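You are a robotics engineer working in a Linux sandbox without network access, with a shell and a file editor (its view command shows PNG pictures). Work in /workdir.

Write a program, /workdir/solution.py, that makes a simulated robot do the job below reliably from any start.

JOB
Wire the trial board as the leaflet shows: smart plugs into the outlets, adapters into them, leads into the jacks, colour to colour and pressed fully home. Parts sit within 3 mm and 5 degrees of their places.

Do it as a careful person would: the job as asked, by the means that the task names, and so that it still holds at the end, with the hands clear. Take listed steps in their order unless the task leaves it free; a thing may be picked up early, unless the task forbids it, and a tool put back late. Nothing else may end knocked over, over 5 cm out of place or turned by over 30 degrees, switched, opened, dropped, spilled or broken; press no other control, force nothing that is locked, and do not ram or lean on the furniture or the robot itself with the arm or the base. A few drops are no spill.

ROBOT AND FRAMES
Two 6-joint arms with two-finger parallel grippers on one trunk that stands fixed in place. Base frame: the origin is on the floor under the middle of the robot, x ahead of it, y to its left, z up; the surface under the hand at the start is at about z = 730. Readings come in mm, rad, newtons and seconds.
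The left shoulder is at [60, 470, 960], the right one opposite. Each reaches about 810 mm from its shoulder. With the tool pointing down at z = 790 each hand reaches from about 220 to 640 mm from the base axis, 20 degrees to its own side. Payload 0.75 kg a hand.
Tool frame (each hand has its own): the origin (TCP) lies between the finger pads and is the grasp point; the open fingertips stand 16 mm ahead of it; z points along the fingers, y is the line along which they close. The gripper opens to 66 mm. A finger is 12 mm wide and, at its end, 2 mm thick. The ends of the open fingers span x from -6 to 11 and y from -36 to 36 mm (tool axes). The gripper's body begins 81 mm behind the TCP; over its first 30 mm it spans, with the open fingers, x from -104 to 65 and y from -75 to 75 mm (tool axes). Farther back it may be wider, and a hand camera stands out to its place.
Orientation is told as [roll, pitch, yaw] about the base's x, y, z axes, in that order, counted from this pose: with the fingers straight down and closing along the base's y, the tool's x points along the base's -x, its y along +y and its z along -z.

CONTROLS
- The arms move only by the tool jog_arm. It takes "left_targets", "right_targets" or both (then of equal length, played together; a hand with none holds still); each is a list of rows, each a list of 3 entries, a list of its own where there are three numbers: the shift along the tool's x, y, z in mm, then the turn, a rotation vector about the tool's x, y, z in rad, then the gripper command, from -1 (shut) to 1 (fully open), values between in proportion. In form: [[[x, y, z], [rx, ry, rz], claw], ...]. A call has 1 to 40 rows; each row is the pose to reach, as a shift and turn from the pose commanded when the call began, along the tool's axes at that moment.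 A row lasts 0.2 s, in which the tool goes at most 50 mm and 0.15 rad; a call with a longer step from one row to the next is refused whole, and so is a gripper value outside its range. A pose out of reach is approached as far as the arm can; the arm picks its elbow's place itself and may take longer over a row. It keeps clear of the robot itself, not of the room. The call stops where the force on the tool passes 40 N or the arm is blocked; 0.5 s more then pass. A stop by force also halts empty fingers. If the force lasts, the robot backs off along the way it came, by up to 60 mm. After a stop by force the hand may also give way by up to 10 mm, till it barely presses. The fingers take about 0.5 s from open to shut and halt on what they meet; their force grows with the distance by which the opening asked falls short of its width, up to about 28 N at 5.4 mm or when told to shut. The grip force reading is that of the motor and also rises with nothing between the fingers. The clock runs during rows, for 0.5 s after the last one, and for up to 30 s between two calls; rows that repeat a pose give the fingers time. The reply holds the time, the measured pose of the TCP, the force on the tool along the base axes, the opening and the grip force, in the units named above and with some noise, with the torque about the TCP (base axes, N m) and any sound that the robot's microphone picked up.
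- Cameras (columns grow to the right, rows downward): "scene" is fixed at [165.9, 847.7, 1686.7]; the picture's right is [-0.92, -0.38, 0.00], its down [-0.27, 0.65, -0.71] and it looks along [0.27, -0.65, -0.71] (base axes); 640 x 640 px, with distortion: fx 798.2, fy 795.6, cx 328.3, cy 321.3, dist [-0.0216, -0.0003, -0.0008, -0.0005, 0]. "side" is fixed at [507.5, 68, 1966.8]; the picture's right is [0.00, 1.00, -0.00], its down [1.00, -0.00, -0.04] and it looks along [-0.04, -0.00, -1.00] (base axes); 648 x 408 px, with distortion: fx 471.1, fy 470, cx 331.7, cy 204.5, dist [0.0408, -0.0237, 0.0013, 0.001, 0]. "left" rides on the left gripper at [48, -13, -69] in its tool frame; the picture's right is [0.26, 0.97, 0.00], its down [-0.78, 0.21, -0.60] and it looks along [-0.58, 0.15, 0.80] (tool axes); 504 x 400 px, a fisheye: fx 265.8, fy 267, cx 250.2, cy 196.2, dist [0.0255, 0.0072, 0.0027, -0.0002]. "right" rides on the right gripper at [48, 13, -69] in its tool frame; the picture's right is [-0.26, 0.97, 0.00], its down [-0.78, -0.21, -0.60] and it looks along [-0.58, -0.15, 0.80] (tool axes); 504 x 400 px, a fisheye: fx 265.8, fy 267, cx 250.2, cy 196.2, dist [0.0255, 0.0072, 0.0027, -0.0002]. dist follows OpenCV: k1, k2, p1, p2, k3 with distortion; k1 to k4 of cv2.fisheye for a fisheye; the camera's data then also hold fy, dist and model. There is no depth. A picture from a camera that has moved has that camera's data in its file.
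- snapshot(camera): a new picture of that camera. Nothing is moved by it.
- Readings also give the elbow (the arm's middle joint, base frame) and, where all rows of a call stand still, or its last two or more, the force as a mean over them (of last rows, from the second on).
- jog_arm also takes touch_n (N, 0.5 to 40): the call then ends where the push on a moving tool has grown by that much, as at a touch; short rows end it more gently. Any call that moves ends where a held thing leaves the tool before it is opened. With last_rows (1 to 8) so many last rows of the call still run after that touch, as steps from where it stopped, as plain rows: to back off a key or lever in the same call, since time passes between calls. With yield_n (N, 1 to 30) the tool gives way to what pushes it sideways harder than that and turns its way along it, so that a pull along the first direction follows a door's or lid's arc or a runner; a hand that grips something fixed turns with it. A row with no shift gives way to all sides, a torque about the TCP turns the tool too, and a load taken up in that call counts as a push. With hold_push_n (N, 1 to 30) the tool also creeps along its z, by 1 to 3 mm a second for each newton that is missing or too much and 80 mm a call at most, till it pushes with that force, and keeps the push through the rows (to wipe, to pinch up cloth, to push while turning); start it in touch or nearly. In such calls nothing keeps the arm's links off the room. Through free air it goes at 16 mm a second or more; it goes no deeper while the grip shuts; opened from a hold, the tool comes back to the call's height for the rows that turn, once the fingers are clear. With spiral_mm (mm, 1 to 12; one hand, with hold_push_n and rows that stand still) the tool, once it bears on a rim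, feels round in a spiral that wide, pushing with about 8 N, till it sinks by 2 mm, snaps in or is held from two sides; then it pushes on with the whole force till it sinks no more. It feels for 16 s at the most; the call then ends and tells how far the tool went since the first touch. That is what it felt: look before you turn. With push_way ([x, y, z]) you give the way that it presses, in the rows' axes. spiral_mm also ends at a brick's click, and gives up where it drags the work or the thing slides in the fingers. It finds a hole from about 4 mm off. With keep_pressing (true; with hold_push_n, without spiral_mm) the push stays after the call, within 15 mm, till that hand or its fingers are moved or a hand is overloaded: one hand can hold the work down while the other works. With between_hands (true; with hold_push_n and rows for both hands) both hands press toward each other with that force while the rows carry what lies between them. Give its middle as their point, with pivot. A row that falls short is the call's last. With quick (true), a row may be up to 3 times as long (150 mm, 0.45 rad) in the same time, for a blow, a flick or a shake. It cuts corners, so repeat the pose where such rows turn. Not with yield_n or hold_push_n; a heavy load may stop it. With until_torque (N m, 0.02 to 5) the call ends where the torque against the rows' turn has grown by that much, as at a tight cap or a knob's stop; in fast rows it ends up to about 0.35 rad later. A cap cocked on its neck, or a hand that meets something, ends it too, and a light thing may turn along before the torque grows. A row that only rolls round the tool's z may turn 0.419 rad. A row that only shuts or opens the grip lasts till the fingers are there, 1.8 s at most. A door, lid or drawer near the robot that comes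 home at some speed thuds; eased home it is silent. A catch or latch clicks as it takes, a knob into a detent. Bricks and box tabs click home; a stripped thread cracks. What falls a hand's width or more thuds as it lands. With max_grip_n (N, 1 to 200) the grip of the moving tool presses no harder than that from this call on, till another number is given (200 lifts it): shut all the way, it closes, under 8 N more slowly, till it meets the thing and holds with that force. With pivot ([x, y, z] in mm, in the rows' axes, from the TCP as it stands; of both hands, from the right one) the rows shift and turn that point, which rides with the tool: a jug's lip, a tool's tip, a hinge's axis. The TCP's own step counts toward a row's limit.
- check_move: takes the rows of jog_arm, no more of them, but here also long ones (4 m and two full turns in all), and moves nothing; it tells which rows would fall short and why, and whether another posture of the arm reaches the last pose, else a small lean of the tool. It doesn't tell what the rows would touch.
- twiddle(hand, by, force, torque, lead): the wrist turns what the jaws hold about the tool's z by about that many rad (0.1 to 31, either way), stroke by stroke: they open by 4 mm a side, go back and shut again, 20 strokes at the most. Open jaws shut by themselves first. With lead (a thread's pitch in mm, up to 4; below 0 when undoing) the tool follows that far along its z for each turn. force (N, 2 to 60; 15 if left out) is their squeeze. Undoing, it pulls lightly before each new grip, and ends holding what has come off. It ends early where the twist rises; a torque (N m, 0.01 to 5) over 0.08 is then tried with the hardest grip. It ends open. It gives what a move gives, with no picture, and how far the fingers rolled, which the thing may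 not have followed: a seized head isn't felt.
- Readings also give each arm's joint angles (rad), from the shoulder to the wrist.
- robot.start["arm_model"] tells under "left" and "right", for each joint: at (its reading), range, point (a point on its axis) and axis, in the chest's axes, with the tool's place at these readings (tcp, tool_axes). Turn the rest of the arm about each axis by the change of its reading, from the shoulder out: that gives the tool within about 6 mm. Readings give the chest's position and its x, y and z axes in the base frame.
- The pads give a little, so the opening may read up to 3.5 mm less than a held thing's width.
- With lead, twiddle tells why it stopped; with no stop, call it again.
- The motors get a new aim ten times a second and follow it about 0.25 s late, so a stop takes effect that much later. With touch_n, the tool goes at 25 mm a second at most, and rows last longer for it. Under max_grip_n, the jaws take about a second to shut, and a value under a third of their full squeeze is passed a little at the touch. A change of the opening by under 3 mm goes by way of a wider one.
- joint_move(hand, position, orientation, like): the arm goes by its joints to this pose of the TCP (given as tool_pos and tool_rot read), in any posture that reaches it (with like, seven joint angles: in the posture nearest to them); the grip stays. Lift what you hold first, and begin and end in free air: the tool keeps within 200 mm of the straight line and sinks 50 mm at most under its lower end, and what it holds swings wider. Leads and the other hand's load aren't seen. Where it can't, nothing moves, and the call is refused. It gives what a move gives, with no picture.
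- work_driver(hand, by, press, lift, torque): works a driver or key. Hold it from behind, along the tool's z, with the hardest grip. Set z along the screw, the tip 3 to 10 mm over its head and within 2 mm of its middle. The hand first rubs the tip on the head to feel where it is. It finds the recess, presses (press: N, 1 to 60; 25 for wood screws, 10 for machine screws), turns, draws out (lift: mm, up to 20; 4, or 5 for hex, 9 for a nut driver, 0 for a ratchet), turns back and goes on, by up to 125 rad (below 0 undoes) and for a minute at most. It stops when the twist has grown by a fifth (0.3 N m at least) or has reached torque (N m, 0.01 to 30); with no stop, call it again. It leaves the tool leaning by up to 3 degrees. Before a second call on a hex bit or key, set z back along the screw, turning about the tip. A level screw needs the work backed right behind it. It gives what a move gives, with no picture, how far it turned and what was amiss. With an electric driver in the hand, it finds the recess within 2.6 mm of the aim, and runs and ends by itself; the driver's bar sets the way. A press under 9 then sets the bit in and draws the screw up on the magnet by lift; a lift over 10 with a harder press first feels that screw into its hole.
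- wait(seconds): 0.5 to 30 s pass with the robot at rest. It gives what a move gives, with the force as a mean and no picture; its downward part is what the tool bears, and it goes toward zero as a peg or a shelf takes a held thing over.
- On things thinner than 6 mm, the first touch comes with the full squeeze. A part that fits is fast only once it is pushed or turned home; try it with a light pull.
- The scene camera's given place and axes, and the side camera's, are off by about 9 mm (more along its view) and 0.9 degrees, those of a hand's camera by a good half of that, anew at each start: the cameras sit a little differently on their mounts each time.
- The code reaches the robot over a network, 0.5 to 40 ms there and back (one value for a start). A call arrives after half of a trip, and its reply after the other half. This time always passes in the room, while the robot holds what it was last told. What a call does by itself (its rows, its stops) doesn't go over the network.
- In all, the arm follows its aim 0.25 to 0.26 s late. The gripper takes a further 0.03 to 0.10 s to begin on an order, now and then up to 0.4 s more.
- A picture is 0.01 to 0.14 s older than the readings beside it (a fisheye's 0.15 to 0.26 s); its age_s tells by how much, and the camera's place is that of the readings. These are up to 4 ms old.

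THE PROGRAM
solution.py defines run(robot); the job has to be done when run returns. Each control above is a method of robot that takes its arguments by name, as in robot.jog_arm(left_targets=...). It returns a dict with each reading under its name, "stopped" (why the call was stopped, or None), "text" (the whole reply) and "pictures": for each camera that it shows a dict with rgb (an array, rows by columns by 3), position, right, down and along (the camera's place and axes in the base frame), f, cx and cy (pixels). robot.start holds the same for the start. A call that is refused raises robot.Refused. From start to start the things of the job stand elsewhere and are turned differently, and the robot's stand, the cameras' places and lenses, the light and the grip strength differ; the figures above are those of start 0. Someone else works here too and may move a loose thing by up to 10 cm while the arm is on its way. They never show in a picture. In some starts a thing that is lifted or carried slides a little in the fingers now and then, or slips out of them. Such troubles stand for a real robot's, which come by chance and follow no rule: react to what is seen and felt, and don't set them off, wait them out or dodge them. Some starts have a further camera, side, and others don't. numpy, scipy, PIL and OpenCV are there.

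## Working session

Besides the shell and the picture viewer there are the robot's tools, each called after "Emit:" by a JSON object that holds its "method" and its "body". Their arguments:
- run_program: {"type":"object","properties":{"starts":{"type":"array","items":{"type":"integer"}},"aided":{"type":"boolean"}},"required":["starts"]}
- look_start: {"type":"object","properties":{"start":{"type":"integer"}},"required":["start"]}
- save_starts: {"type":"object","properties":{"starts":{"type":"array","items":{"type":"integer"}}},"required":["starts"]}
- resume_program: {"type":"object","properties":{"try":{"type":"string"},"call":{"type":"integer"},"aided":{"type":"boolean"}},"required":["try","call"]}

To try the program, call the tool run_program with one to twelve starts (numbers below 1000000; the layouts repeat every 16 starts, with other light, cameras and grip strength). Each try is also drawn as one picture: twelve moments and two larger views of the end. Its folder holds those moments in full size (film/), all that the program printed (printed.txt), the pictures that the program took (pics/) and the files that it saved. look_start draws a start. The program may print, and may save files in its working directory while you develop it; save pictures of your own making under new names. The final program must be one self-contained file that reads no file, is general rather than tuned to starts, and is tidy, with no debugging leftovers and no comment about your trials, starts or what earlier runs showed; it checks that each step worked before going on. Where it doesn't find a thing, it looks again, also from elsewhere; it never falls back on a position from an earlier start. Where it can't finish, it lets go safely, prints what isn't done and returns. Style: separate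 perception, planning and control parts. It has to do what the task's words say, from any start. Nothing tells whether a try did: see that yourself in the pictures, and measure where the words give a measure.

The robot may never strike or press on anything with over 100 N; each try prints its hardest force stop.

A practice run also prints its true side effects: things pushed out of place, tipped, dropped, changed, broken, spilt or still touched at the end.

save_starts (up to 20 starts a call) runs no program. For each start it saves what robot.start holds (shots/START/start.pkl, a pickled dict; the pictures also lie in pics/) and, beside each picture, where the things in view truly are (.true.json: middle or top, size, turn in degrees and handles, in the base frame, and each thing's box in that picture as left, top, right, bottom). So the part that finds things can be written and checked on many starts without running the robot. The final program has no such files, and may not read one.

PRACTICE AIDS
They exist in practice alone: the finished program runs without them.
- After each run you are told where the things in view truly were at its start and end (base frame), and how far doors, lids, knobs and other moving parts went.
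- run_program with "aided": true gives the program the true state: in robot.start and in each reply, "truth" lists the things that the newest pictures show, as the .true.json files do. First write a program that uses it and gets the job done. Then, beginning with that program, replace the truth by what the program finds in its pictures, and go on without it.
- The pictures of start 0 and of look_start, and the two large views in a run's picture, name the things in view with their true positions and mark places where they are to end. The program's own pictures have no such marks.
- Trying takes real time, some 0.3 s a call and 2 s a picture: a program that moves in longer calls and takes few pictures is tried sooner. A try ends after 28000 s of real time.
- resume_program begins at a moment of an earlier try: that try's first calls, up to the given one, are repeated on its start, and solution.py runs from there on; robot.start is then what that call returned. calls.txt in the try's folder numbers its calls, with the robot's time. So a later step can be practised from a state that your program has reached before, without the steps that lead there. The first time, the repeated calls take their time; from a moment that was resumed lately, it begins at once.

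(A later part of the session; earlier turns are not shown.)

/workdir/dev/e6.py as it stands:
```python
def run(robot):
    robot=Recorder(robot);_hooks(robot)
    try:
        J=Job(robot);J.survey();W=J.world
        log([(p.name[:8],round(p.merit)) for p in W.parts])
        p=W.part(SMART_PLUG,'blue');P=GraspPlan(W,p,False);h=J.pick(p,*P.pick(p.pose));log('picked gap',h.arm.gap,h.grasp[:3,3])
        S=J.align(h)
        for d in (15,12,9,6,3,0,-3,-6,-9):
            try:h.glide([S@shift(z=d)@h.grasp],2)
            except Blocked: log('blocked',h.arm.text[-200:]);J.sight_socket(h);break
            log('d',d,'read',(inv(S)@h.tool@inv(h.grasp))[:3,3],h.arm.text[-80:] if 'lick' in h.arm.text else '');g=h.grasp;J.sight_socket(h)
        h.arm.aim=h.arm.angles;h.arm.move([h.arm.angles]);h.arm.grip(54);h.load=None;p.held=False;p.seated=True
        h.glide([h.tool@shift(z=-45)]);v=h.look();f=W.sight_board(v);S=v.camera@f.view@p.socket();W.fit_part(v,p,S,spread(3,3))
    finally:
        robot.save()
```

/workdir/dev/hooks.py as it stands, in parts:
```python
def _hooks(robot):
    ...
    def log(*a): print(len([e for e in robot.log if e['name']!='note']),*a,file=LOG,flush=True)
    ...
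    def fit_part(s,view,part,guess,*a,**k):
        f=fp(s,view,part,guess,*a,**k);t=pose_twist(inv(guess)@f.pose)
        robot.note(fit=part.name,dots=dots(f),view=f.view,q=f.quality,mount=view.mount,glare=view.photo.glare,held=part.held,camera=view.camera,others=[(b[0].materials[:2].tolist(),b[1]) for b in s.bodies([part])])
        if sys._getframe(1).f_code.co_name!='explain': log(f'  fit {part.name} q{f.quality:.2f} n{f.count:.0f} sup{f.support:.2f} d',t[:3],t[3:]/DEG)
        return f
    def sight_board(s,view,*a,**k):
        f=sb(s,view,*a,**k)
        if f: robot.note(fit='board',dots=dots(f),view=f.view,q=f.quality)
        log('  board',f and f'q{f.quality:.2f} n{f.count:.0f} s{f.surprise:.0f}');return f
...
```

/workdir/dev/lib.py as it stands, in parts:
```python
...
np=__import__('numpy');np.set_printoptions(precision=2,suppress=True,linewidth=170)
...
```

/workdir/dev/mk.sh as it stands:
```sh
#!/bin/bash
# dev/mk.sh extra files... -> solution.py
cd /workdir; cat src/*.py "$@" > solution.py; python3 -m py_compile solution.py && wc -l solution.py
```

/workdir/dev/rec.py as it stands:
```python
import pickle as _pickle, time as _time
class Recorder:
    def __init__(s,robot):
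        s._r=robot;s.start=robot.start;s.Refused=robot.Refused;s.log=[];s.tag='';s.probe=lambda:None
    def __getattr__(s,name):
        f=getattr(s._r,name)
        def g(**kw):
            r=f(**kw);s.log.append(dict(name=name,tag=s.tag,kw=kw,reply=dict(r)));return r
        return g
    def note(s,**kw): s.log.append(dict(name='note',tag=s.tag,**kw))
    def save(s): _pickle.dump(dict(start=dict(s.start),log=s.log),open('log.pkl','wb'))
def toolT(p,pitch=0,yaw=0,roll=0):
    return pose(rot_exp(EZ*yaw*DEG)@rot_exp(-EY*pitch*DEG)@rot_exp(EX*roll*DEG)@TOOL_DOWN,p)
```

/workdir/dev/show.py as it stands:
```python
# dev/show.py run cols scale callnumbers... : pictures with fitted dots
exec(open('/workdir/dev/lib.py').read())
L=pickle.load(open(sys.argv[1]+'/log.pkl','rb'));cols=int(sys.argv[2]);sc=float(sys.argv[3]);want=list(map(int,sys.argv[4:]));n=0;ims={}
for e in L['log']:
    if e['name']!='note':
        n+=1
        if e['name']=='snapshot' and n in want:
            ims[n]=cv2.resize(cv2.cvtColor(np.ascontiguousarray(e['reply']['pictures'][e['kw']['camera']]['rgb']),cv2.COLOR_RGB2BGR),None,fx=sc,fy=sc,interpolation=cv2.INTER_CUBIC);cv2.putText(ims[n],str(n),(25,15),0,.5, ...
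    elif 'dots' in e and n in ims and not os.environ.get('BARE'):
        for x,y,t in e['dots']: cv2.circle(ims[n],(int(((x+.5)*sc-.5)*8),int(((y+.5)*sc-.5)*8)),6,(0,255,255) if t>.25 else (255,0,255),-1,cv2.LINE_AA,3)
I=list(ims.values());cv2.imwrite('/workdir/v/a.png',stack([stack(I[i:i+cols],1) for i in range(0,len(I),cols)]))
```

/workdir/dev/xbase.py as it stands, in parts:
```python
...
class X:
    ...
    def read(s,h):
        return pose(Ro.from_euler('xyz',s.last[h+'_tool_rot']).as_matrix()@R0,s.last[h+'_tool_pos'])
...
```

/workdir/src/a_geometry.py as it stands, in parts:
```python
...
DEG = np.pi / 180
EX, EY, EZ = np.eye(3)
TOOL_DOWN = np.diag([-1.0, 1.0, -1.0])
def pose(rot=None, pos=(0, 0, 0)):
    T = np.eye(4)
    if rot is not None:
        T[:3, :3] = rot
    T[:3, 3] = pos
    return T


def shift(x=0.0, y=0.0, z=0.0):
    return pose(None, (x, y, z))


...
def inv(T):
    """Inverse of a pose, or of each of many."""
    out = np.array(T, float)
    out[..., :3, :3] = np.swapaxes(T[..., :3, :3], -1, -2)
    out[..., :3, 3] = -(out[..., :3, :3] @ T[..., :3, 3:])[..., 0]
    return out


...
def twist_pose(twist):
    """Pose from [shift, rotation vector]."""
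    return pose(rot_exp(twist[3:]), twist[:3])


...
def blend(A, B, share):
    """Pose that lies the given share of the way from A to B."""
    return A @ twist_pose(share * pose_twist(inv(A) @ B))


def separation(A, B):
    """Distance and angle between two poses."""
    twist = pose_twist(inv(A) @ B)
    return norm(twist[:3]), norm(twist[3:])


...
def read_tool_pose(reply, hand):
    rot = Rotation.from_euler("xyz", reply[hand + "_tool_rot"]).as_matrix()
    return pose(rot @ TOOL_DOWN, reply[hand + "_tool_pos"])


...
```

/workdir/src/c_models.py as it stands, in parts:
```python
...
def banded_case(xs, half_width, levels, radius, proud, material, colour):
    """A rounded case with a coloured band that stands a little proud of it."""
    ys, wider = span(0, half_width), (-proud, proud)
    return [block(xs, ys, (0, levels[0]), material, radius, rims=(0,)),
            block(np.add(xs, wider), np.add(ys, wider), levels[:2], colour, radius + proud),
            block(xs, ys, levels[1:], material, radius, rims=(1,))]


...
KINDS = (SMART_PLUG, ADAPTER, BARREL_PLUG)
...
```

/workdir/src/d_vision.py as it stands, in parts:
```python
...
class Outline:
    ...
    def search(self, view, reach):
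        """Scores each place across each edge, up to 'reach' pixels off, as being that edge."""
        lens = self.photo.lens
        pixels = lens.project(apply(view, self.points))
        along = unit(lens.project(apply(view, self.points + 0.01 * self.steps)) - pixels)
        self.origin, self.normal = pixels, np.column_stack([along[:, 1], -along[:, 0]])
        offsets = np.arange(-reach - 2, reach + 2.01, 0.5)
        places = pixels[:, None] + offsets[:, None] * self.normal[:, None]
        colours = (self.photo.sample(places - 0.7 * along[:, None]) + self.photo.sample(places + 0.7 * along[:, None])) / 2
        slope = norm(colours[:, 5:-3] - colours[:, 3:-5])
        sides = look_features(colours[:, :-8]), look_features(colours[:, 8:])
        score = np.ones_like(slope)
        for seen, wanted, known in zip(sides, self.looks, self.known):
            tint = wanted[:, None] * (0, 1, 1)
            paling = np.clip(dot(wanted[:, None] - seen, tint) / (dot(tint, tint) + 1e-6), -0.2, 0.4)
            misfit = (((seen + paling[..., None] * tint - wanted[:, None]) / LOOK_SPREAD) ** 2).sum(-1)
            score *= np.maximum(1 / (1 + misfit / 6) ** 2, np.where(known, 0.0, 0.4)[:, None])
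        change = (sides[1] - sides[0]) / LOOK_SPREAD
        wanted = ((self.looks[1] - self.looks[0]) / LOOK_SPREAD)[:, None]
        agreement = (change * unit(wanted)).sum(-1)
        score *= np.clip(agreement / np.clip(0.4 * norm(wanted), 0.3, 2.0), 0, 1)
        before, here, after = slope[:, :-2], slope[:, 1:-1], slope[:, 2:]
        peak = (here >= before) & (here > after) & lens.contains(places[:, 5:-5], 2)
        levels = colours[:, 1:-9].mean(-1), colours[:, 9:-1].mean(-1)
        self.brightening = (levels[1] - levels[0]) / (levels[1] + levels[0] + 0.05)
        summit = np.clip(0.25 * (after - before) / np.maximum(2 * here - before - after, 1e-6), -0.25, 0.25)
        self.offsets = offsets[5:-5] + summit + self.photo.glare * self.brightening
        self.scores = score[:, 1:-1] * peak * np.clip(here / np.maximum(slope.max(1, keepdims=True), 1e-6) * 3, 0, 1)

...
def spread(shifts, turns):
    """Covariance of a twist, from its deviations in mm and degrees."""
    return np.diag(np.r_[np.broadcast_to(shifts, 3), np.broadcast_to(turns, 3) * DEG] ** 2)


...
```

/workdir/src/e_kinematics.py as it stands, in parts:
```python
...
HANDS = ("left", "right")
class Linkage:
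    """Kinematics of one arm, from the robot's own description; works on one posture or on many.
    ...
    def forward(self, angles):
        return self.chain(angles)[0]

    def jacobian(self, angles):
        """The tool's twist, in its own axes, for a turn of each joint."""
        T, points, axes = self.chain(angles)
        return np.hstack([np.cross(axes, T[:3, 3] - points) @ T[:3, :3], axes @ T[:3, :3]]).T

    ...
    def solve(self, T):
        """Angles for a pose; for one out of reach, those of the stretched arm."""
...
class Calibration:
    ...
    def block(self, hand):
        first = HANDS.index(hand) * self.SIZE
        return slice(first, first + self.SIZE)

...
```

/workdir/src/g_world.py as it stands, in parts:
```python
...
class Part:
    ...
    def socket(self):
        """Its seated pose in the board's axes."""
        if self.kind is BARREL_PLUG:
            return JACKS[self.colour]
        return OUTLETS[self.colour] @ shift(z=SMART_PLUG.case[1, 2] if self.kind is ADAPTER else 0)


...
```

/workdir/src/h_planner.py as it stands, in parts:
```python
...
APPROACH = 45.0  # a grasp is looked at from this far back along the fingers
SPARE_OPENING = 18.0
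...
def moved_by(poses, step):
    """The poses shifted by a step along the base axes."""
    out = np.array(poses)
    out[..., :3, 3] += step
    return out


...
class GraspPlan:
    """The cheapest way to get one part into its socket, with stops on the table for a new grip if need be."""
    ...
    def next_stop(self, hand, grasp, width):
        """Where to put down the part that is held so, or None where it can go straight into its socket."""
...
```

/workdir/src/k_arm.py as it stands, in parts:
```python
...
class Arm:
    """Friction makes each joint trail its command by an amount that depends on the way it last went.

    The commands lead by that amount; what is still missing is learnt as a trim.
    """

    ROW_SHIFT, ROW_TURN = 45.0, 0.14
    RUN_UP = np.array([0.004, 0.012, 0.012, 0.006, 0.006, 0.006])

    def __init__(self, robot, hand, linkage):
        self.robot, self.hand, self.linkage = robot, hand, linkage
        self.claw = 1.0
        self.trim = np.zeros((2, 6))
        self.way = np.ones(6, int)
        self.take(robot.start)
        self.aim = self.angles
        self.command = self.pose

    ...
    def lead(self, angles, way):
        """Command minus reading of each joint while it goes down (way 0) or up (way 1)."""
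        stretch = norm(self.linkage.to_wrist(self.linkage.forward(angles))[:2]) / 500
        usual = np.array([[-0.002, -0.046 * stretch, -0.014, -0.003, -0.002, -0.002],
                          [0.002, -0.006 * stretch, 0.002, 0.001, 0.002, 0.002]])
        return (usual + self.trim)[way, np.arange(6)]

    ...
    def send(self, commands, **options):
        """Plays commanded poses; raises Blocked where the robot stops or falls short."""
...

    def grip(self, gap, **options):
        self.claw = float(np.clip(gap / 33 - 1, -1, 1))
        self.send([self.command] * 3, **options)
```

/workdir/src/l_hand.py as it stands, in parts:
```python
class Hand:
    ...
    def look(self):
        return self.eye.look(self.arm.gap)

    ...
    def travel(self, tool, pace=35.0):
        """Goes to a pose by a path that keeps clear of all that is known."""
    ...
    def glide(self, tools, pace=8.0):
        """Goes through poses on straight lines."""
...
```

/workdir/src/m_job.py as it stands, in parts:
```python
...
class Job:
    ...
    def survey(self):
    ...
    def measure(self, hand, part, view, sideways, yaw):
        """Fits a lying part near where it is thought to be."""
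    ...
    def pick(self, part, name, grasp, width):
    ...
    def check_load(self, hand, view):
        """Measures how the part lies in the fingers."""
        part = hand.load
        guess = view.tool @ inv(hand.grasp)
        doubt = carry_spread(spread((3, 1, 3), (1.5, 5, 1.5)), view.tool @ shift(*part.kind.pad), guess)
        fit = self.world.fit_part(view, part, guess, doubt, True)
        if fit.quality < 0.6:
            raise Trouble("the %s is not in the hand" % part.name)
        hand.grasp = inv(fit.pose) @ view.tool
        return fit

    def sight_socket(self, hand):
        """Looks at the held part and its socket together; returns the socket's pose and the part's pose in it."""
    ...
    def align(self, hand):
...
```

Emit:
{"method": "run_program", "body": {"starts": [0]}}

```text
start 0: the program crashed; ended at 60 s after 36 calls; force stops 0; side effects: rig choke smart is still touched; rig choke smart does not stay where it was left; picture: runs/009_start0/film.png
truly, at the start (base frame, mm): green smart plug middle [631.0, -290.0, 762.0], turned -107.0 degrees; red smart plug middle [611.0, -357.0, 762.0], turned -107.0 degrees; blue smart plug middle [651.0, -223.0, 762.0], turned -107.0 degrees; green adapter middle [656.0, 321.0, 760.0], turned -102.0 degrees; red adapter middle [637.0, 238.0, 760.0], turned -102.0 degrees; blue adapter middle [619.0, 155.0, 760.0], turned -102.0 degrees; green barrel plug middle [379.0, 382.0, 736.0], turned -102.0 degrees; red barrel plug middle [361.0, 299.0, 736.0], turned -102.0 degrees; blue barrel plug middle [343.0, 216.0, 736.0], turned -102.0 degrees; blue adapter lead middle [474.0, 187.0, 735.0]
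truly, at the end (base frame, mm): green smart plug middle [631.0, -290.0, 762.0], turned -107.0 degrees; red smart plug middle [611.0, -357.0, 762.0], turned -107.0 degrees; blue smart plug middle [498.0, -37.0, 811.0], turned -90.0 degrees; green adapter middle [656.0, 321.0, 760.0], turned -102.0 degrees; red adapter middle [637.0, 238.0, 760.0], turned -102.0 degrees; blue adapter middle [619.0, 155.0, 760.0], turned -102.0 degrees; green barrel plug middle [379.0, 382.0, 736.0], turned -102.0 degrees; red barrel plug middle [361.0, 299.0, 736.0], turned -102.0 degrees; blue barrel plug middle [343.0, 216.0, 736.0], turned -102.0 degrees; blue adapter lead middle [474.0, 187.0, 735.0]; smart plug holder middle [636.0, -292.0, 740.0], turned -107.0 degrees; green adapter lead middle [510.0, 353.0, 735.0]; red adapter lead middle [492.0, 270.0, 735.0]; adapter holder middle [650.0, 236.0, 740.0], turned -102.0 degrees; leaflet middle [841.0, -102.0, 863.0], turned -92.0 degrees
Traceback (most recent call last):
  File "solution.py", line 1586, in run
    S=J.align(h)
  File "solution.py", line 1531, in align
    socket, _ = self.sight_socket(hand)
                ~~~~~~~~~~~~~~~~~^^^^^^
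  File "solution.py", line 1573, in sight_socket
    S,lie=ss(s,hand);k=hand.load.kind;log('SOCKET tip',apply(lie,k.prong*k.way),'rot',rot_log(lie[:3,:3])/DEG,'F',hand.arm.force,'gap',hand.arm.gap);return S,lie
          ~~^^^^^^^^
  File "solution.py", line 1519, in sight_socket
    self.check_load(hand, view)
    ~~~~~~~~~~~~~~~^^^^^^^^^^^^
  File "solution.py", line 1512, in check_load
    raise Trouble("the %s is not in the hand" % part.name)
<run_path>.Trouble: the blue smart plug is not in the hand
```

```bash
cd /workdir && tail -22 runs/009_start0/dbg.txt; tail -16 runs/009_start0/calls.txt | tr '\n' ';'; python3 dev/show.py runs/009_start0 2 1.6 $(grep snapshot runs/009_start0/calls.txt | tail -4 | cut -d' ' -f1)
```

```text
5   board q0.95 n289 s1
7   board q0.94 n453 s1
9   board q0.91 n78 s1
11   board q0.99 n75 s1
14   board q0.92 n340 s0
16   board q0.92 n512 s1
18   board None
20   board q0.86 n170 s0
22   board q0.92 n262 s3
24   board None
26   board None
26 [('blue sma', 45), ('red smar', 24), ('green sm', 47), ('blue ada', 41), ('red adap', 28), ('green ad', 34), ('blue bar', 20), ('red barr', 17), ('green ba', 19)]
28   fit blue smart plug q0.99 n191 sup0.60 d [-3.1  1.6  4.2] [0.4 1.1 0.4]
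29   home 1 [-0.7 -0.3  0.1] 0.3 trim [-0.8  0.7 -0.7  1.5 -4.2  0.8]
30   fit blue smart plug q0.97 n179 sup0.50 d [-0.2 -0.7 -0.1] [ 0.1  0.1 -0. ]
34   fit blue smart plug q0.93 n148 sup0.50 d [1.1 1.1 0.4] [ 0.2 -0.2  0.6]
34 picked gap 35.4 [-1.5 -0.1 26. ]
36   fit blue smart plug q0.58 n93 sup0.68 d [-4.   0.1  1.3] [-0.3  0.4  0.6]
21 37.3 s jog_arm;22 37.3 s snapshot;23 40.9 s jog_arm;24 41.0 s snapshot;25 43.3 s jog_arm;26 43.3 s snapshot;27 47.7 s jog_arm;28 47.7 s snapshot;29 50.1 s jog_arm;30 50.2 s snapshot;31 52.5 s jog_arm;32 53.9 s jog_arm;33 55.8 s jog_arm;34 55.8 s snapshot;35 59.9 s jog_arm;36 59.9 s snapshot;
```

View /workdir/v/a.png

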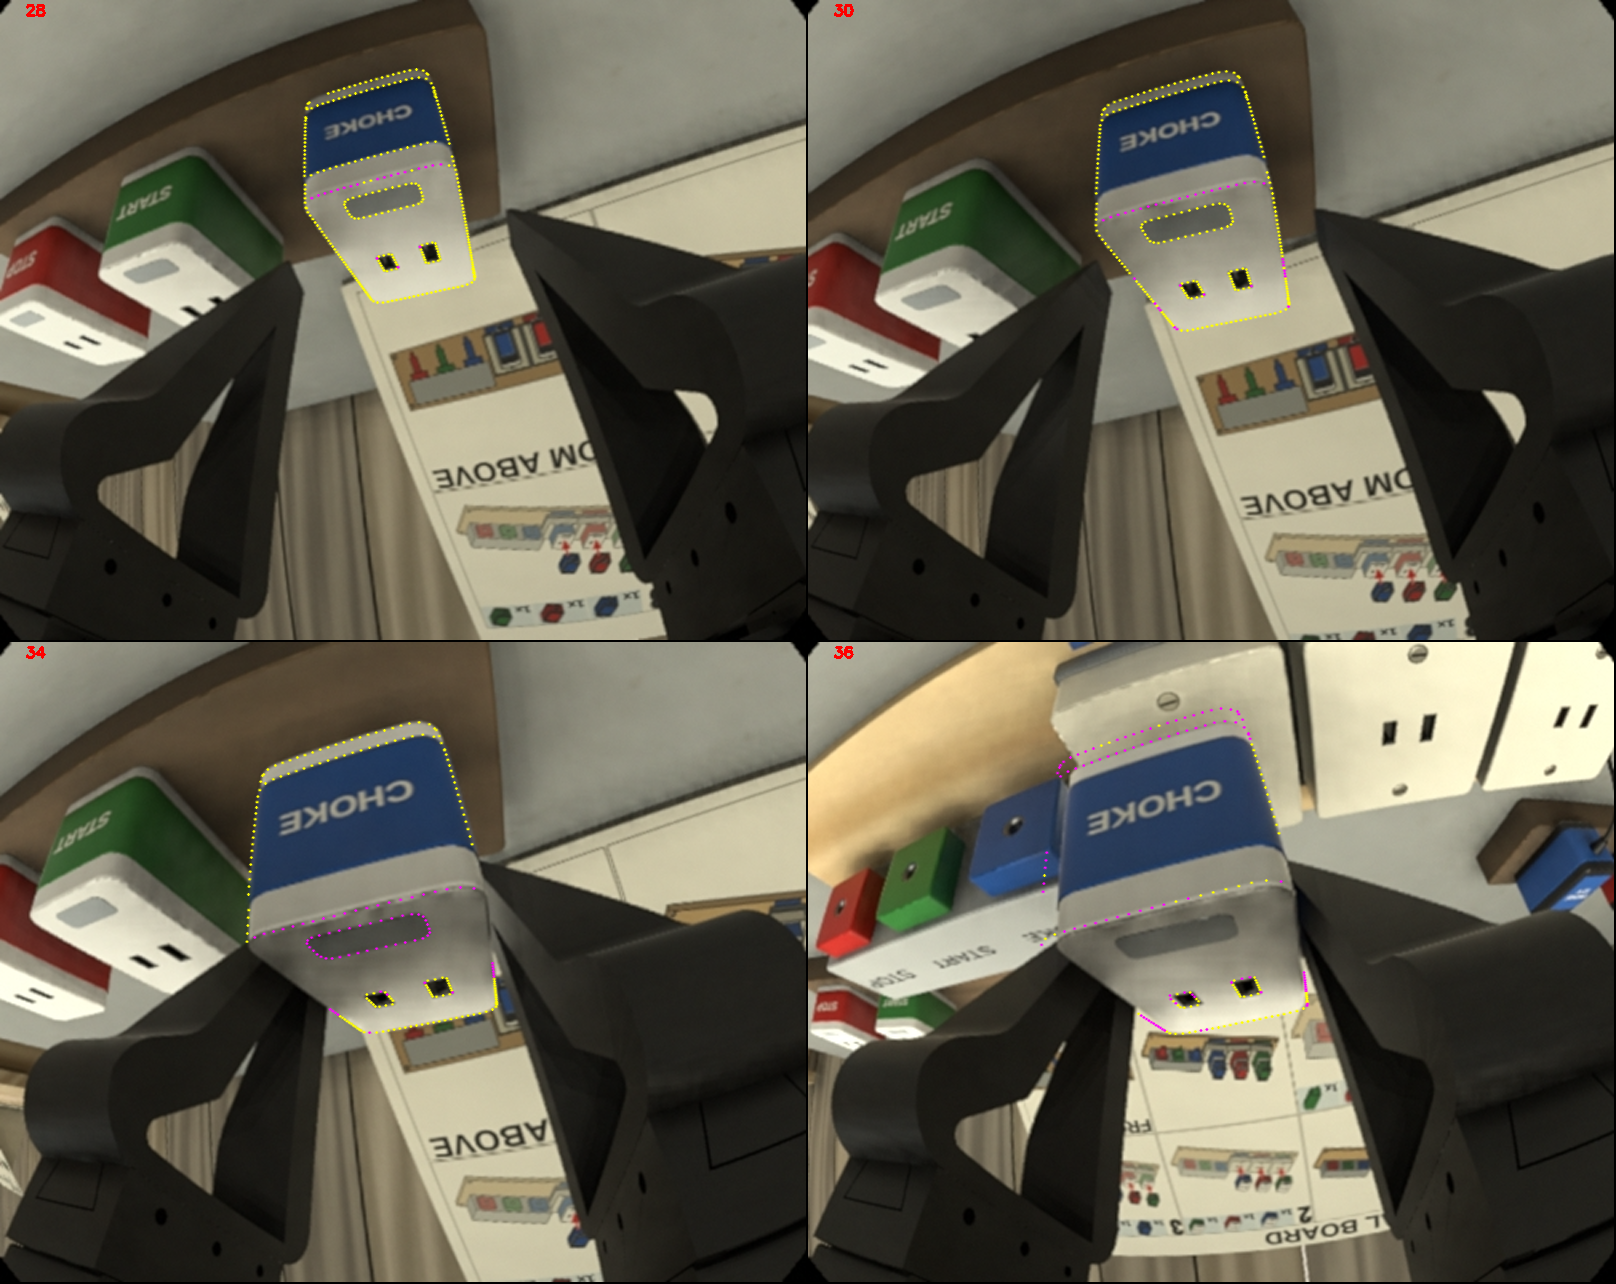

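```bash
cd /workdir && python3 - <<'E'
p='src/c_models.py';s=open(p).read()
s=s.replace("block(xs, ys, (0, levels[0]), material, radius, rims=(0,)),","block(xs, ys, (0, levels[0]), material, radius),")
s=s.replace("block(xs, ys, levels[1:], material, radius, rims=(1,))]","block(xs, ys, levels[1:], material, radius)]")
open(p,'w').write(s)
p='src/m_job.py';s=open(p).read()
s=s.replace('''        fit = self.world.fit_part(view, part, guess, doubt, True)
        if fit.quality < 0.6:''','''        fit = self.world.fit_part(view, part, guess, doubt)
        if fit.quality < 0.8:
            fit = max(fit, self.world.fit_part(view, part, guess, doubt, True), key=lambda fit: fit.merit)
        if fit.quality < 0.6:''')
open(p,'w').write(s)
p='src/d_vision.py';s=open(p).read()
s=s.replace('''        score = np.ones_like(slope)
        for seen, wanted, known in zip(sides, self.looks, self.known):
''','''        score = np.ones_like(slope)
        dimming = np.minimum(*(wanted[:, :1] - seen[..., 0] for seen, wanted in zip(sides, self.looks)))
        shadow = (0.7 * np.clip(dimming, 0, 1) * self.known.all(0)[:, None])[..., None] * (1, 0, 0)
        for seen, wanted, known in zip(sides, self.looks, self.known):
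''')
s=s.replace("misfit = (((seen + paling[..., None] * tint - wanted[:, None])","misfit = (((seen + shadow + paling[..., None] * tint - wanted[:, None])")
open(p,'w').write(s)
E
dev/mk.sh dev/rec.py dev/hooks.py dev/e6.py
```

```text
1598 solution.py
```

Emit:
{"method": "run_program", "body": {"starts": [0]}}

```text
start 0: the program ran to its end; ended at 96 s after 64 calls; force stops 0; side effects: none; picture: runs/010_start0/film.png
truly, at the start (base frame, mm): green smart plug middle [631.0, -290.0, 762.0], turned -107.0 degrees; red smart plug middle [611.0, -357.0, 762.0], turned -107.0 degrees; blue smart plug middle [651.0, -223.0, 762.0], turned -107.0 degrees; green adapter middle [656.0, 321.0, 760.0], turned -102.0 degrees; red adapter middle [637.0, 238.0, 760.0], turned -102.0 degrees; blue adapter middle [619.0, 155.0, 760.0], turned -102.0 degrees; green barrel plug middle [379.0, 382.0, 736.0], turned -102.0 degrees; red barrel plug middle [361.0, 299.0, 736.0], turned -102.0 degrees; blue barrel plug middle [343.0, 216.0, 736.0], turned -102.0 degrees; blue adapter lead middle [474.0, 187.0, 735.0]
truly, at the end (base frame, mm): green smart plug middle [631.0, -290.0, 762.0], turned -107.0 degrees; red smart plug middle [611.0, -357.0, 762.0], turned -107.0 degrees; blue smart plug middle [501.0, -35.0, 786.0], turned -90.0 degrees; green adapter middle [656.0, 321.0, 760.0], turned -102.0 degrees; red adapter middle [637.0, 238.0, 760.0], turned -102.0 degrees; blue adapter middle [619.0, 155.0, 760.0], turned -102.0 degrees; green barrel plug middle [379.0, 382.0, 736.0], turned -102.0 degrees; red barrel plug middle [361.0, 299.0, 736.0], turned -102.0 degrees; blue barrel plug middle [343.0, 216.0, 736.0], turned -102.0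 degrees; blue adapter lead middle [474.0, 187.0, 735.0]; green adapter lead middle [510.0, 353.0, 735.0]; smart plug holder middle [636.0, -292.0, 740.0], turned -107.0 degrees; red adapter lead middle [492.0, 270.0, 735.0]; adapter holder middle [650.0, 236.0, 740.0], turned -102.0 degrees; leaflet middle [841.0, -102.0, 863.0], turned -92.0 degrees
```

```bash
cd /workdir && tail -n +12 runs/010_start0/dbg.txt
```

```text
26   fit blue smart plug q0.96 n164 sup0.44 d [0.9 1.3 0.6] [0.5 0.  0.4]
26 picked gap 35.4 [-2.  -0.2 25.5]
28   fit blue smart plug q0.91 n127 sup0.60 d [ 0.4 -0.1 -0.1] [-0.2 -0.2 -0.1]
28   board q0.95 n382 s1
28 SOCKET tip [ 0.3 -2.  16.6] rot [-0.2 -0.5 -0. ] F [2.6 3.1 4. ] gap 35.4
32   home 4 [ 0.5  0.1 -0.2] 0.2 trim [-0.8 -1.6 -8.4  3.   3.5 -7. ]
33   fit blue smart plug q0.90 n126 sup0.77 d [-0.  -0.1  0. ] [-0.1  0.  -0.1]
33   board q0.94 n342 s2
33 SOCKET tip [ 1.1 -0.   5.1] rot [ 0.1 -0.5 -0.2] F [-1.  -1.4  3.2] gap 35.4
37   home 4 [-0.2  0.  -0.2] 0.2 trim [ 0.3 -1.5 -4.5 -4.7 -3.5  3.2]
38   fit blue smart plug q0.89 n127 sup0.78 d [ 0. -0. -0.] [-0.  -0.  -0.1]
38   board q0.95 n359 s1
38 SOCKET tip [-1.  -0.3  2.5] rot [-0.1  0.2 -0.1] F [-1.5 -2.7  4.3] gap 35.4
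41   home 3 [ 0.2 -0.1  0.1] 0.3 trim [ 2.1  0.1 -4.2 -6.6 -0.4  4.4]
42   fit blue smart plug q0.89 n127 sup0.63 d [-0.   0.1  0. ] [ 0.1 -0.   0.1]
42   board q0.94 n345 s0
42 SOCKET tip [ 0.1 -0.1  4.2] rot [0.3 0.1 0. ] F [3.  1.3 3.5] gap 35.4
43 d 15 read [-0.6  0.5 15.5] 
44   fit blue smart plug q0.88 n132 sup0.66 d [ 0. -0. -0.] [-0.  0. -0.]
44   board q0.94 n362 s0
44 SOCKET tip [-0.9  0.1 -0.7] rot [ 0.2 -0.1 -0.2] F [1.8 2.2 4.4] gap 35.4
45 d 12 read [ 0.3  0.6 14.2] 
46   fit blue smart plug q0.89 n130 sup0.78 d [-0. -0.  0.] [-0. -0.  0.]
46   board q0.94 n356 s0
46 SOCKET tip [-0.1  0.3 -1.8] rot [ 0.2 -0.3 -0. ] F [2.8 4.  5.2] gap 35.4
47 d 9 read [ 0.4  0.7 12.1] 
48   fit blue smart plug q0.89 n134 sup0.77 d [ 0.  0. -0.] [ 0. -0.  0.]
48   board q0.94 n345 s0
48 SOCKET tip [ 0.2  0.  -3.7] rot [ 0.2 -0.4  0. ] F [-6.8 -8.6  5.2] gap 35.4
49 d 6 read [ 1.   0.5 11.4] 
50   fit blue smart plug q0.89 n134 sup0.68 d [ 0.  -0.1 -0. ] [-0.1 -0.  -0. ]
50   board q0.94 n341 s0
50 SOCKET tip [ 0.5 -0.  -4.5] rot [ 0.2 -0.4  0. ] F [0.4 0.9 7.7] gap 35.4
51 d 3 read [ 1.1  0.6 10.4] 
52   fit blue smart plug q0.90 n133 sup0.54 d [-0.  0.  0.] [0.1 0.  0. ]
52   board q0.95 n339 s0
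52 SOCKET tip [ 0.9  0.  -5.5] rot [ 0.2 -0.6  0.2] F [-3.  -2.5  9.3] gap 35.4
53 d 0 read [1.7 0.7 6.8] 
54   fit blue smart plug q0.90 n133 sup0.57 d [-0.   0.1  0. ] [ 0.1 -0.   0.1]
54   board q0.94 n337 s0
54 SOCKET tip [ 1.   0.1 -9.2] rot [ 0.3 -0.5  0.3] F [-14.6 -19.    9.3] gap 35.4
55 d -3 read [1.7 0.7 6.6] 
56   fit blue smart plug q0.90 n133 sup0.59 d [-0. -0.  0.] [-0.   0.1  0. ]
56   board q0.94 n336 s0
56 SOCKET tip [ 1.   0.1 -9.3] rot [ 0.2 -0.5  0.2] F [-8.6 -9.4 12.8] gap 35.4
57 d -6 read [2.  1.2 5.6] 
58   fit blue smart plug q0.90 n132 sup0.72 d [-0.3 -0.   0.1] [-0.1  0.9 -0. ]
58   board q0.94 n334 s0
58 SOCKET tip [ 1.   0.1 -9.9] rot [-0.2 -0.2  0.3] F [-6.3 -6.4 15. ] gap 35.4
59 d -9 read [2.5 0.9 5.3] 
60   fit blue smart plug q0.88 n136 sup0.48 d [-0.5 -0.   0.1] [-0.1  1.7 -0. ]
60   board q0.93 n338 s0
60 SOCKET tip [  0.9   0.1 -10.3] rot [-0.3  0.9  0.3] F [-4.  -3.1 16.8] gap 35.4
64   board q0.95 n464 s1
64   fit blue smart plug q0.39 n178 sup-0.02 d [-0.4  0.6  5.2] [-0.  -7.2  0.6]
```

```bash
cd /workdir && python3 dev/show.py runs/010_start0 2 1.6 42 54 60 64
```

```text
(no output)
```

View /workdir/v/a.png

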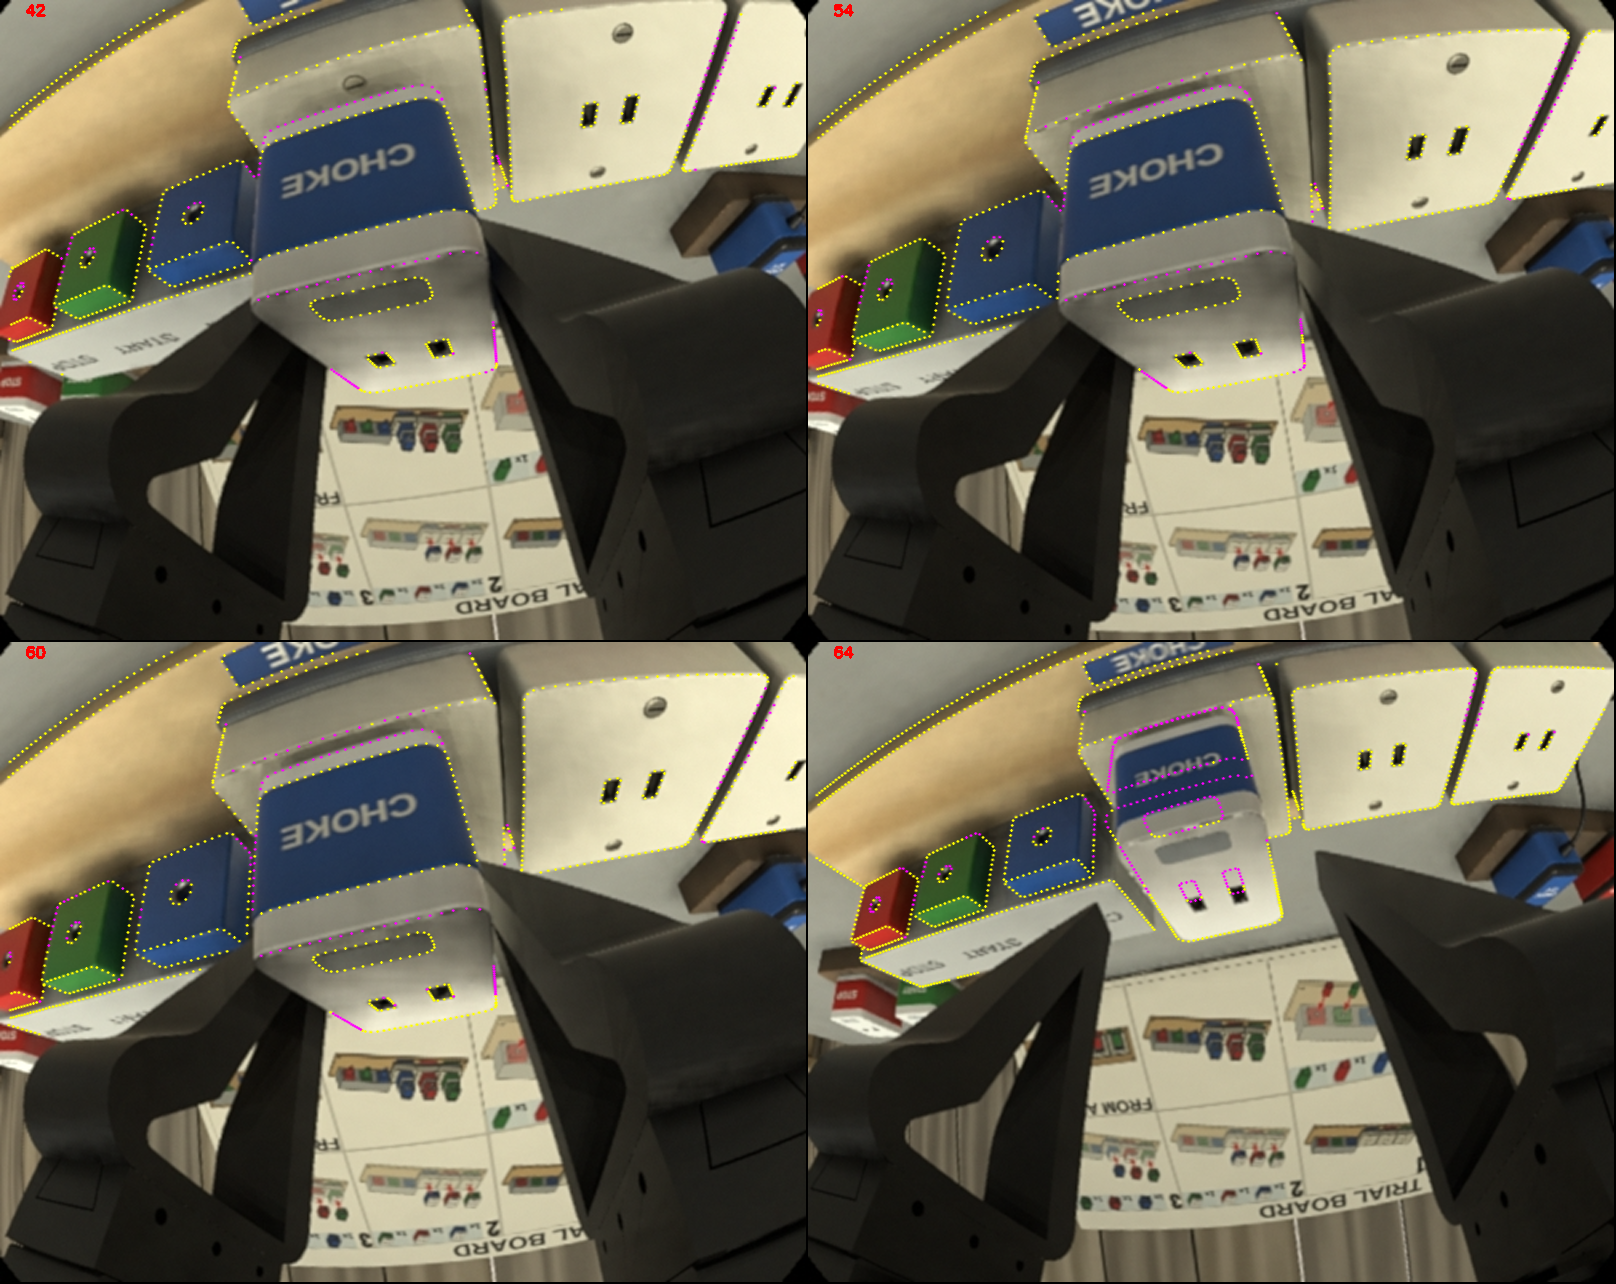

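```bash
cd /workdir && cat > dev/k1.py <<'E'
exec(open('dev/lib.py').read())
def series(run):
    L=pickle.load(open(run+'/log.pkl','rb'));K={h:Linkage(L['start'],h) for h in HANDS};C={};out=[];n=0
    for e in L['log']:
        if e['name']=='note':continue
        n+=1
        if e['name']=='joint_move':
            k=e['kw'];C[k['hand']]=pose(Rotation.from_euler('xyz',k['orientation']).as_matrix()@TOOL_DOWN,k['position'])
        if e['name']=='jog_arm':
            for h in HANDS:
                if h+'_targets' in e['kw'] and h in C:
                    r=e['kw'][h+'_targets'][-1];C[h]=C[h]@twist_pose(np.r_[r[0],r[1]]);R=e['reply'];T=read_tool_pose(R,h)
                    if R['stopped'] or 'hold_push_n' in e['kw']: C.pop(h);continue
                    q=K[h].solve(T);J=K[h].jacobian(q);W=np.r_[T[:3,:3].T@R[h+'_force']*1e-3,T[:3,:3].T@R[h+'_moment']]
                    out.append((n,h,K[h].solve(C[h])-q,-J.T@W,q))
    return out
if __name__=='__main__':
    S=series(sys.argv[1])
    for n,h,d,t,q in S[-22:]: print(n,h[0],np.round(d*1e3,0),t)
    A=[s for r in sys.argv[1:] for s in series(r)];D=np.array([s[2] for s in A]);T=np.array([s[3] for s in A])
    for j in range(6): c=np.polyfit(D[:,j],T[:,j],1);print(j,c,np.std(T[:,j]-np.polyval(c,D[:,j])),np.std(T[:,j]))
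E
python3 dev/k1.py runs/010_start0 runs/009_start0
```

```text
30 r [ 1. -9.  1. -4. -8. -0.] [-0.12  2.4   1.78  0.24  0.37 -0.03]
31 r [ 1. -8. -5. -3. -3. -0.] [ 0.23  1.87  0.91  0.19 -0.2  -0.05]
32 r [ 1. -8. -6. -0.  2. -5.] [ 0.31  1.51  0.4   0.1  -0.44 -0.04]
34 r [  1. -11.  -1.  -6.  -7.   2.] [ 1.08 -0.09 -2.21 -0.03 -2.01  0.03]
35 r [  1. -11.   4.  -2.  -8.   1.] [ 0.64  3.02  1.68  0.46 -0.04 -0.03]
36 r [ 2. -8. -3. -4. -5.  2.] [ 0.83  2.61  1.96  0.5   0.34 -0.01]
37 r [ 2. -8. -2. -8. -6.  5.] [ 0.74  1.86  0.27  0.21 -0.82 -0.04]
39 r [  2. -10.  -6.  -1.  -4.  -0.] [ 2.09 -1.75 -4.37 -0.14 -3.06  0.03]
40 r [ 2. -8. -2. -4. -4.  3.] [0.17 2.33 1.9  0.43 0.47 0.  ]
41 r [  4.  -7.  -2. -10.  -2.   6.] [ 0.88  2.27  1.69  0.49  0.26 -0.02]
43 r [ 2. -4. -6. -5. -0. -2.] [-0.    2.83  1.99  0.32  0.35 -0.05]
45 r [ 2. -3. -5. -2. -1. -0.] [-0.42  3.66  2.86  0.43  0.82 -0.01]
47 r [ 2. -2. -4. -3. -3.  2.] [ 1.    1.25 -1.61  0.05 -2.16  0.01]
49 r [ 3.  3. -5. -4. -3.  6.] [ 0.    4.5   2.49  0.47  0.03 -0.05]
51 r [ 3.  6. -5. -3. -6.  7.] [-0.01  4.69  1.62  0.41 -0.8   0.03]
53 r [ 4.  3. -9. -3. -6.  9.] [ 2.03  1.92 -3.71  0.   -4.13  0.08]
55 r [  4.  10. -12.  -6.  -6.  13.] [ 0.58  5.35  0.17  0.31 -2.35  0.08]
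57 r [  0.  11.  -3.   7. -11.   6.] [ 0.27  7.24  1.93  0.64 -1.65  0.1 ]
59 r [  3.  12.   7.  -5. -23.  22.] [-0.14  8.82  3.52  0.92 -1.01  0.14]
61 r [ 2. -9.  2. -5. -8.  4.] [ 2.19 -0.29 -3.69 -0.09 -3.06 -0.01]
62 r [  3. -10.   4.  -8. -10.   7.] [ 0.33  0.02 -0.52 -0.16 -0.33 -0.07]
63 r [  0. -50.  -6.  -1.   1.  -6.] [-0.32 -2.01  0.59 -0.2   1.53 -0.1 ]
0 [31.75  0.39] 0.7152091063344918 0.7196201495024718
1 [95.28  1.86] 1.98582861737345 2.4559738999938556
2 [358.93   1.42] 1.945291827941937 3.1991368996737153
3 [-5.99  0.04] 0.2995281679584498 0.3004549838663659
4 [108.01  -0.4 ] 1.9926000517638072 2.078855863132055
5 [ 5.1  -0.01] 0.04626305865607991 0.05370455968473119
```

```bash
cd /workdir && python3 - <<'E'
p='src/k_arm.py';s=open(p).read()
s=s.replace('''    RUN_UP = np.array([0.004, 0.012, 0.012, 0.006, 0.006, 0.006])
''','''    RUN_UP = np.array([0.004, 0.012, 0.012, 0.006, 0.006, 0.006])
    STIFFNESS = np.array([400.0, 400.0, 300.0, 60.0, 60.0, 30.0])  # N m / rad
''')
s=s.replace('''    def grip(self, gap, **options):''','''    def press(self, force):
        """Leads the joints beyond the aim by what it takes to push with this force (base axes) and no other."""
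        push = self.linkage.forward(self.aim)[:3, :3].T @ force
        torques = 1e-3 * push @ self.linkage.jacobian(self.aim)[:3]
        command = self.linkage.forward(self.aim + self.lead(self.aim, self.way) + torques / self.STIFFNESS)
        count = int(separation(self.command, command)[0] / 3) + 1
        self.send([blend(self.command, command, min((i + 1) / count, 1)) for i in range(count + 1)])

    def relax(self):
        """Stops pushing."""
        self.aim = self.angles
        self.press(np.zeros(3))

    def grip(self, gap, **options):''')
open(p,'w').write(s)

p='src/m_job.py';s=open(p).read()
s+='''    def let_go(self, hand):
        """Opens the fingers and draws them back."""
        part = hand.load
        hand.arm.relax()
        part.pose = hand.tool @ inv(hand.grasp)
        hand.arm.grip(hand.width + SPARE_OPENING)
        hand.load, part.held = None, False
        hand.glide([hand.tool @ shift(z=-APPROACH)])

    def put_down(self, hand, station):
        hand.travel(moved_by(station, 25 * EZ) @ hand.grasp)
        self.check_load(hand, hand.look())
        hand.glide([station @ hand.grasp], 4)
        part = hand.load
        self.let_go(hand)
        part.pose = station
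        self.measure(hand, part, hand.look(), 4, 5)

'''
open(p,'w').write(s)
E
cat > dev/e7.py <<'E'
def run(robot):
    robot=Recorder(robot);_hooks(robot)
    try:
        J=Job(robot);J.survey();W=J.world
        log([(p.name[:8],round(p.merit)) for p in W.parts])
        for k in KINDS:
            p=W.part(k,'blue');P=GraspPlan(W,p,False)
            while True:
                n,g,w=P.pick(p.pose);h=J.pick(p,n,g,w);log('picked',n,'gap',h.arm.gap,h.grasp[:3,3],'planned',g[:3,3],'pitch',np.arctan2(g[0,2],-g[2,2])/DEG)
                st=P.next_stop(n,h.grasp,w)
                if st is None:break
                log('station',st[:3,3]);J.put_down(h,st)
            S=J.align(h);a=h.arm
            h.glide([S@shift(*-(k.prong-5)*k.way)@h.grasp],2);J.sight_socket(h)
            h.glide([S@h.grasp],2);J.sight_socket(h)
            for F in (6,12,18,24,30):
                try:a.press(F*S[:3,:3]@k.way)
                except Blocked: log('blocked',a.text[-200:]);J.sight_socket(h);break
                log('F',F,'read-aim',(a.angles-a.aim)*1e3,'cmd-read',(a.linkage.solve(a.command)-a.angles)*1e3,a.text[-80:] if 'lick' in a.text else '');_,lie=J.sight_socket(h)
                if -lie[:3,3]@k.way<-0.2 and F>15:break
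            a.relax();J.sight_socket(h)
            J.let_go(h);p.seated=True;v=h.look();f=W.sight_board(v);S=v.camera@f.view@p.socket();W.fit_part(v,p,S,spread(2,2))
    except Trouble as e: log('TROUBLE',e)
    finally:
        robot.save()
E
dev/mk.sh dev/rec.py dev/hooks.py dev/e7.py
```

```text
1640 solution.py
```

Emit:
{"method": "run_program", "body": {"starts": [0,5]}}

```text
start 0: the program ran to its end; ended at 176 s after 100 calls; force stops 0; side effects: none; picture: runs/011_start0/film.png
truly, at the start (base frame, mm): green smart plug middle [631.0, -290.0, 762.0], turned -107.0 degrees; red smart plug middle [611.0, -357.0, 762.0], turned -107.0 degrees; blue smart plug middle [651.0, -223.0, 762.0], turned -107.0 degrees; green adapter middle [656.0, 321.0, 760.0], turned -102.0 degrees; red adapter middle [637.0, 238.0, 760.0], turned -102.0 degrees; blue adapter middle [619.0, 155.0, 760.0], turned -102.0 degrees; green barrel plug middle [379.0, 382.0, 736.0], turned -102.0 degrees; red barrel plug middle [361.0, 299.0, 736.0], turned -102.0 degrees; blue barrel plug middle [343.0, 216.0, 736.0], turned -102.0 degrees; blue adapter lead middle [474.0, 187.0, 735.0]
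truly, at the end (base frame, mm): green smart plug middle [631.0, -290.0, 762.0], turned -107.0 degrees; red smart plug middle [610.0, -357.0, 762.0], turned -107.0 degrees; blue smart plug middle [397.0, 47.0, 748.0], turned 68.0 degrees; green adapter middle [656.0, 321.0, 760.0], turned -102.0 degrees; red adapter middle [637.0, 238.0, 760.0], turned -102.0 degrees; blue adapter middle [485.0, -43.0, 794.0], turned -91.0 degrees; green barrel plug middle [379.0, 382.0, 736.0], turned -102.0 degrees; red barrel plug middle [361.0, 299.0, 736.0], turned -102.0 degrees; blue barrel plug middle [387.0, 146.0, 738.0], turned 20.0 degrees; blue adapter lead middle [426.0, 24.0, 755.0]; green adapter lead middle [510.0, 353.0, 735.0]; smart plug holder middle [636.0, -292.0, 740.0], turned -107.0 degrees; red adapter lead middle [492.0, 270.0, 735.0]; adapter holder middle [650.0, 236.0, 740.0], turned -102.0 degrees; leaflet middle [841.0, -102.0, 863.0], turned -92.0 degrees

start 5: the program ran to its end; ended at 191 s after 115 calls; force stops 0; side effects: none; picture: runs/011_start5/film.png
truly, at the start (base frame, mm): green smart plug middle [406.0, -350.0, 762.0], turned -82.0 degrees; red smart plug middle [416.0, -420.0, 762.0], turned -82.0 degrees; blue smart plug middle [397.0, -281.0, 762.0], turned -82.0 degrees; green adapter middle [662.0, 344.0, 760.0], turned -94.0 degrees; red adapter middle [656.0, 259.0, 760.0], turned -94.0 degrees; blue adapter middle [650.0, 174.0, 760.0], turned -94.0 degrees; green barrel plug middle [379.0, 363.0, 736.0], turned -94.0 degrees; red barrel plug middle [373.0, 278.0, 736.0], turned -94.0 degrees; blue barrel plug middle [368.0, 193.0, 736.0], turned -94.0 degrees; smart plug holder middle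 [411.0, -350.0, 740.0], turned -82.0 degrees; blue adapter lead middle [502.0, 184.0, 735.0]
truly, at the end (base frame, mm): green smart plug middle [406.0, -350.0, 762.0], turned -82.0 degrees; red smart plug middle [416.0, -420.0, 762.0], turned -82.0 degrees; blue smart plug middle [500.0, -35.0, 781.0], turned -90.0 degrees; green adapter middle [662.0, 344.0, 760.0], turned -94.0 degrees; red adapter middle [656.0, 259.0, 760.0], turned -94.0 degrees; blue adapter middle [492.0, -35.0, 816.0], turned -89.0 degrees; green barrel plug middle [379.0, 363.0, 736.0], turned -94.0 degrees; red barrel plug middle [373.0, 278.0, 736.0], turned -94.0 degrees; blue barrel plug middle [370.0, 180.0, 736.0], turned -166.0 degrees; blue adapter lead middle [407.0, 44.0, 753.0]; red adapter lead middle [507.0, 269.0, 735.0]; green adapter lead middle [513.0, 353.0, 735.0]; smart plug holder middle [411.0, -350.0, 740.0], turned -82.0 degrees; adapter holder middle [669.0, 258.0, 740.0], turned -94.0 degrees
```

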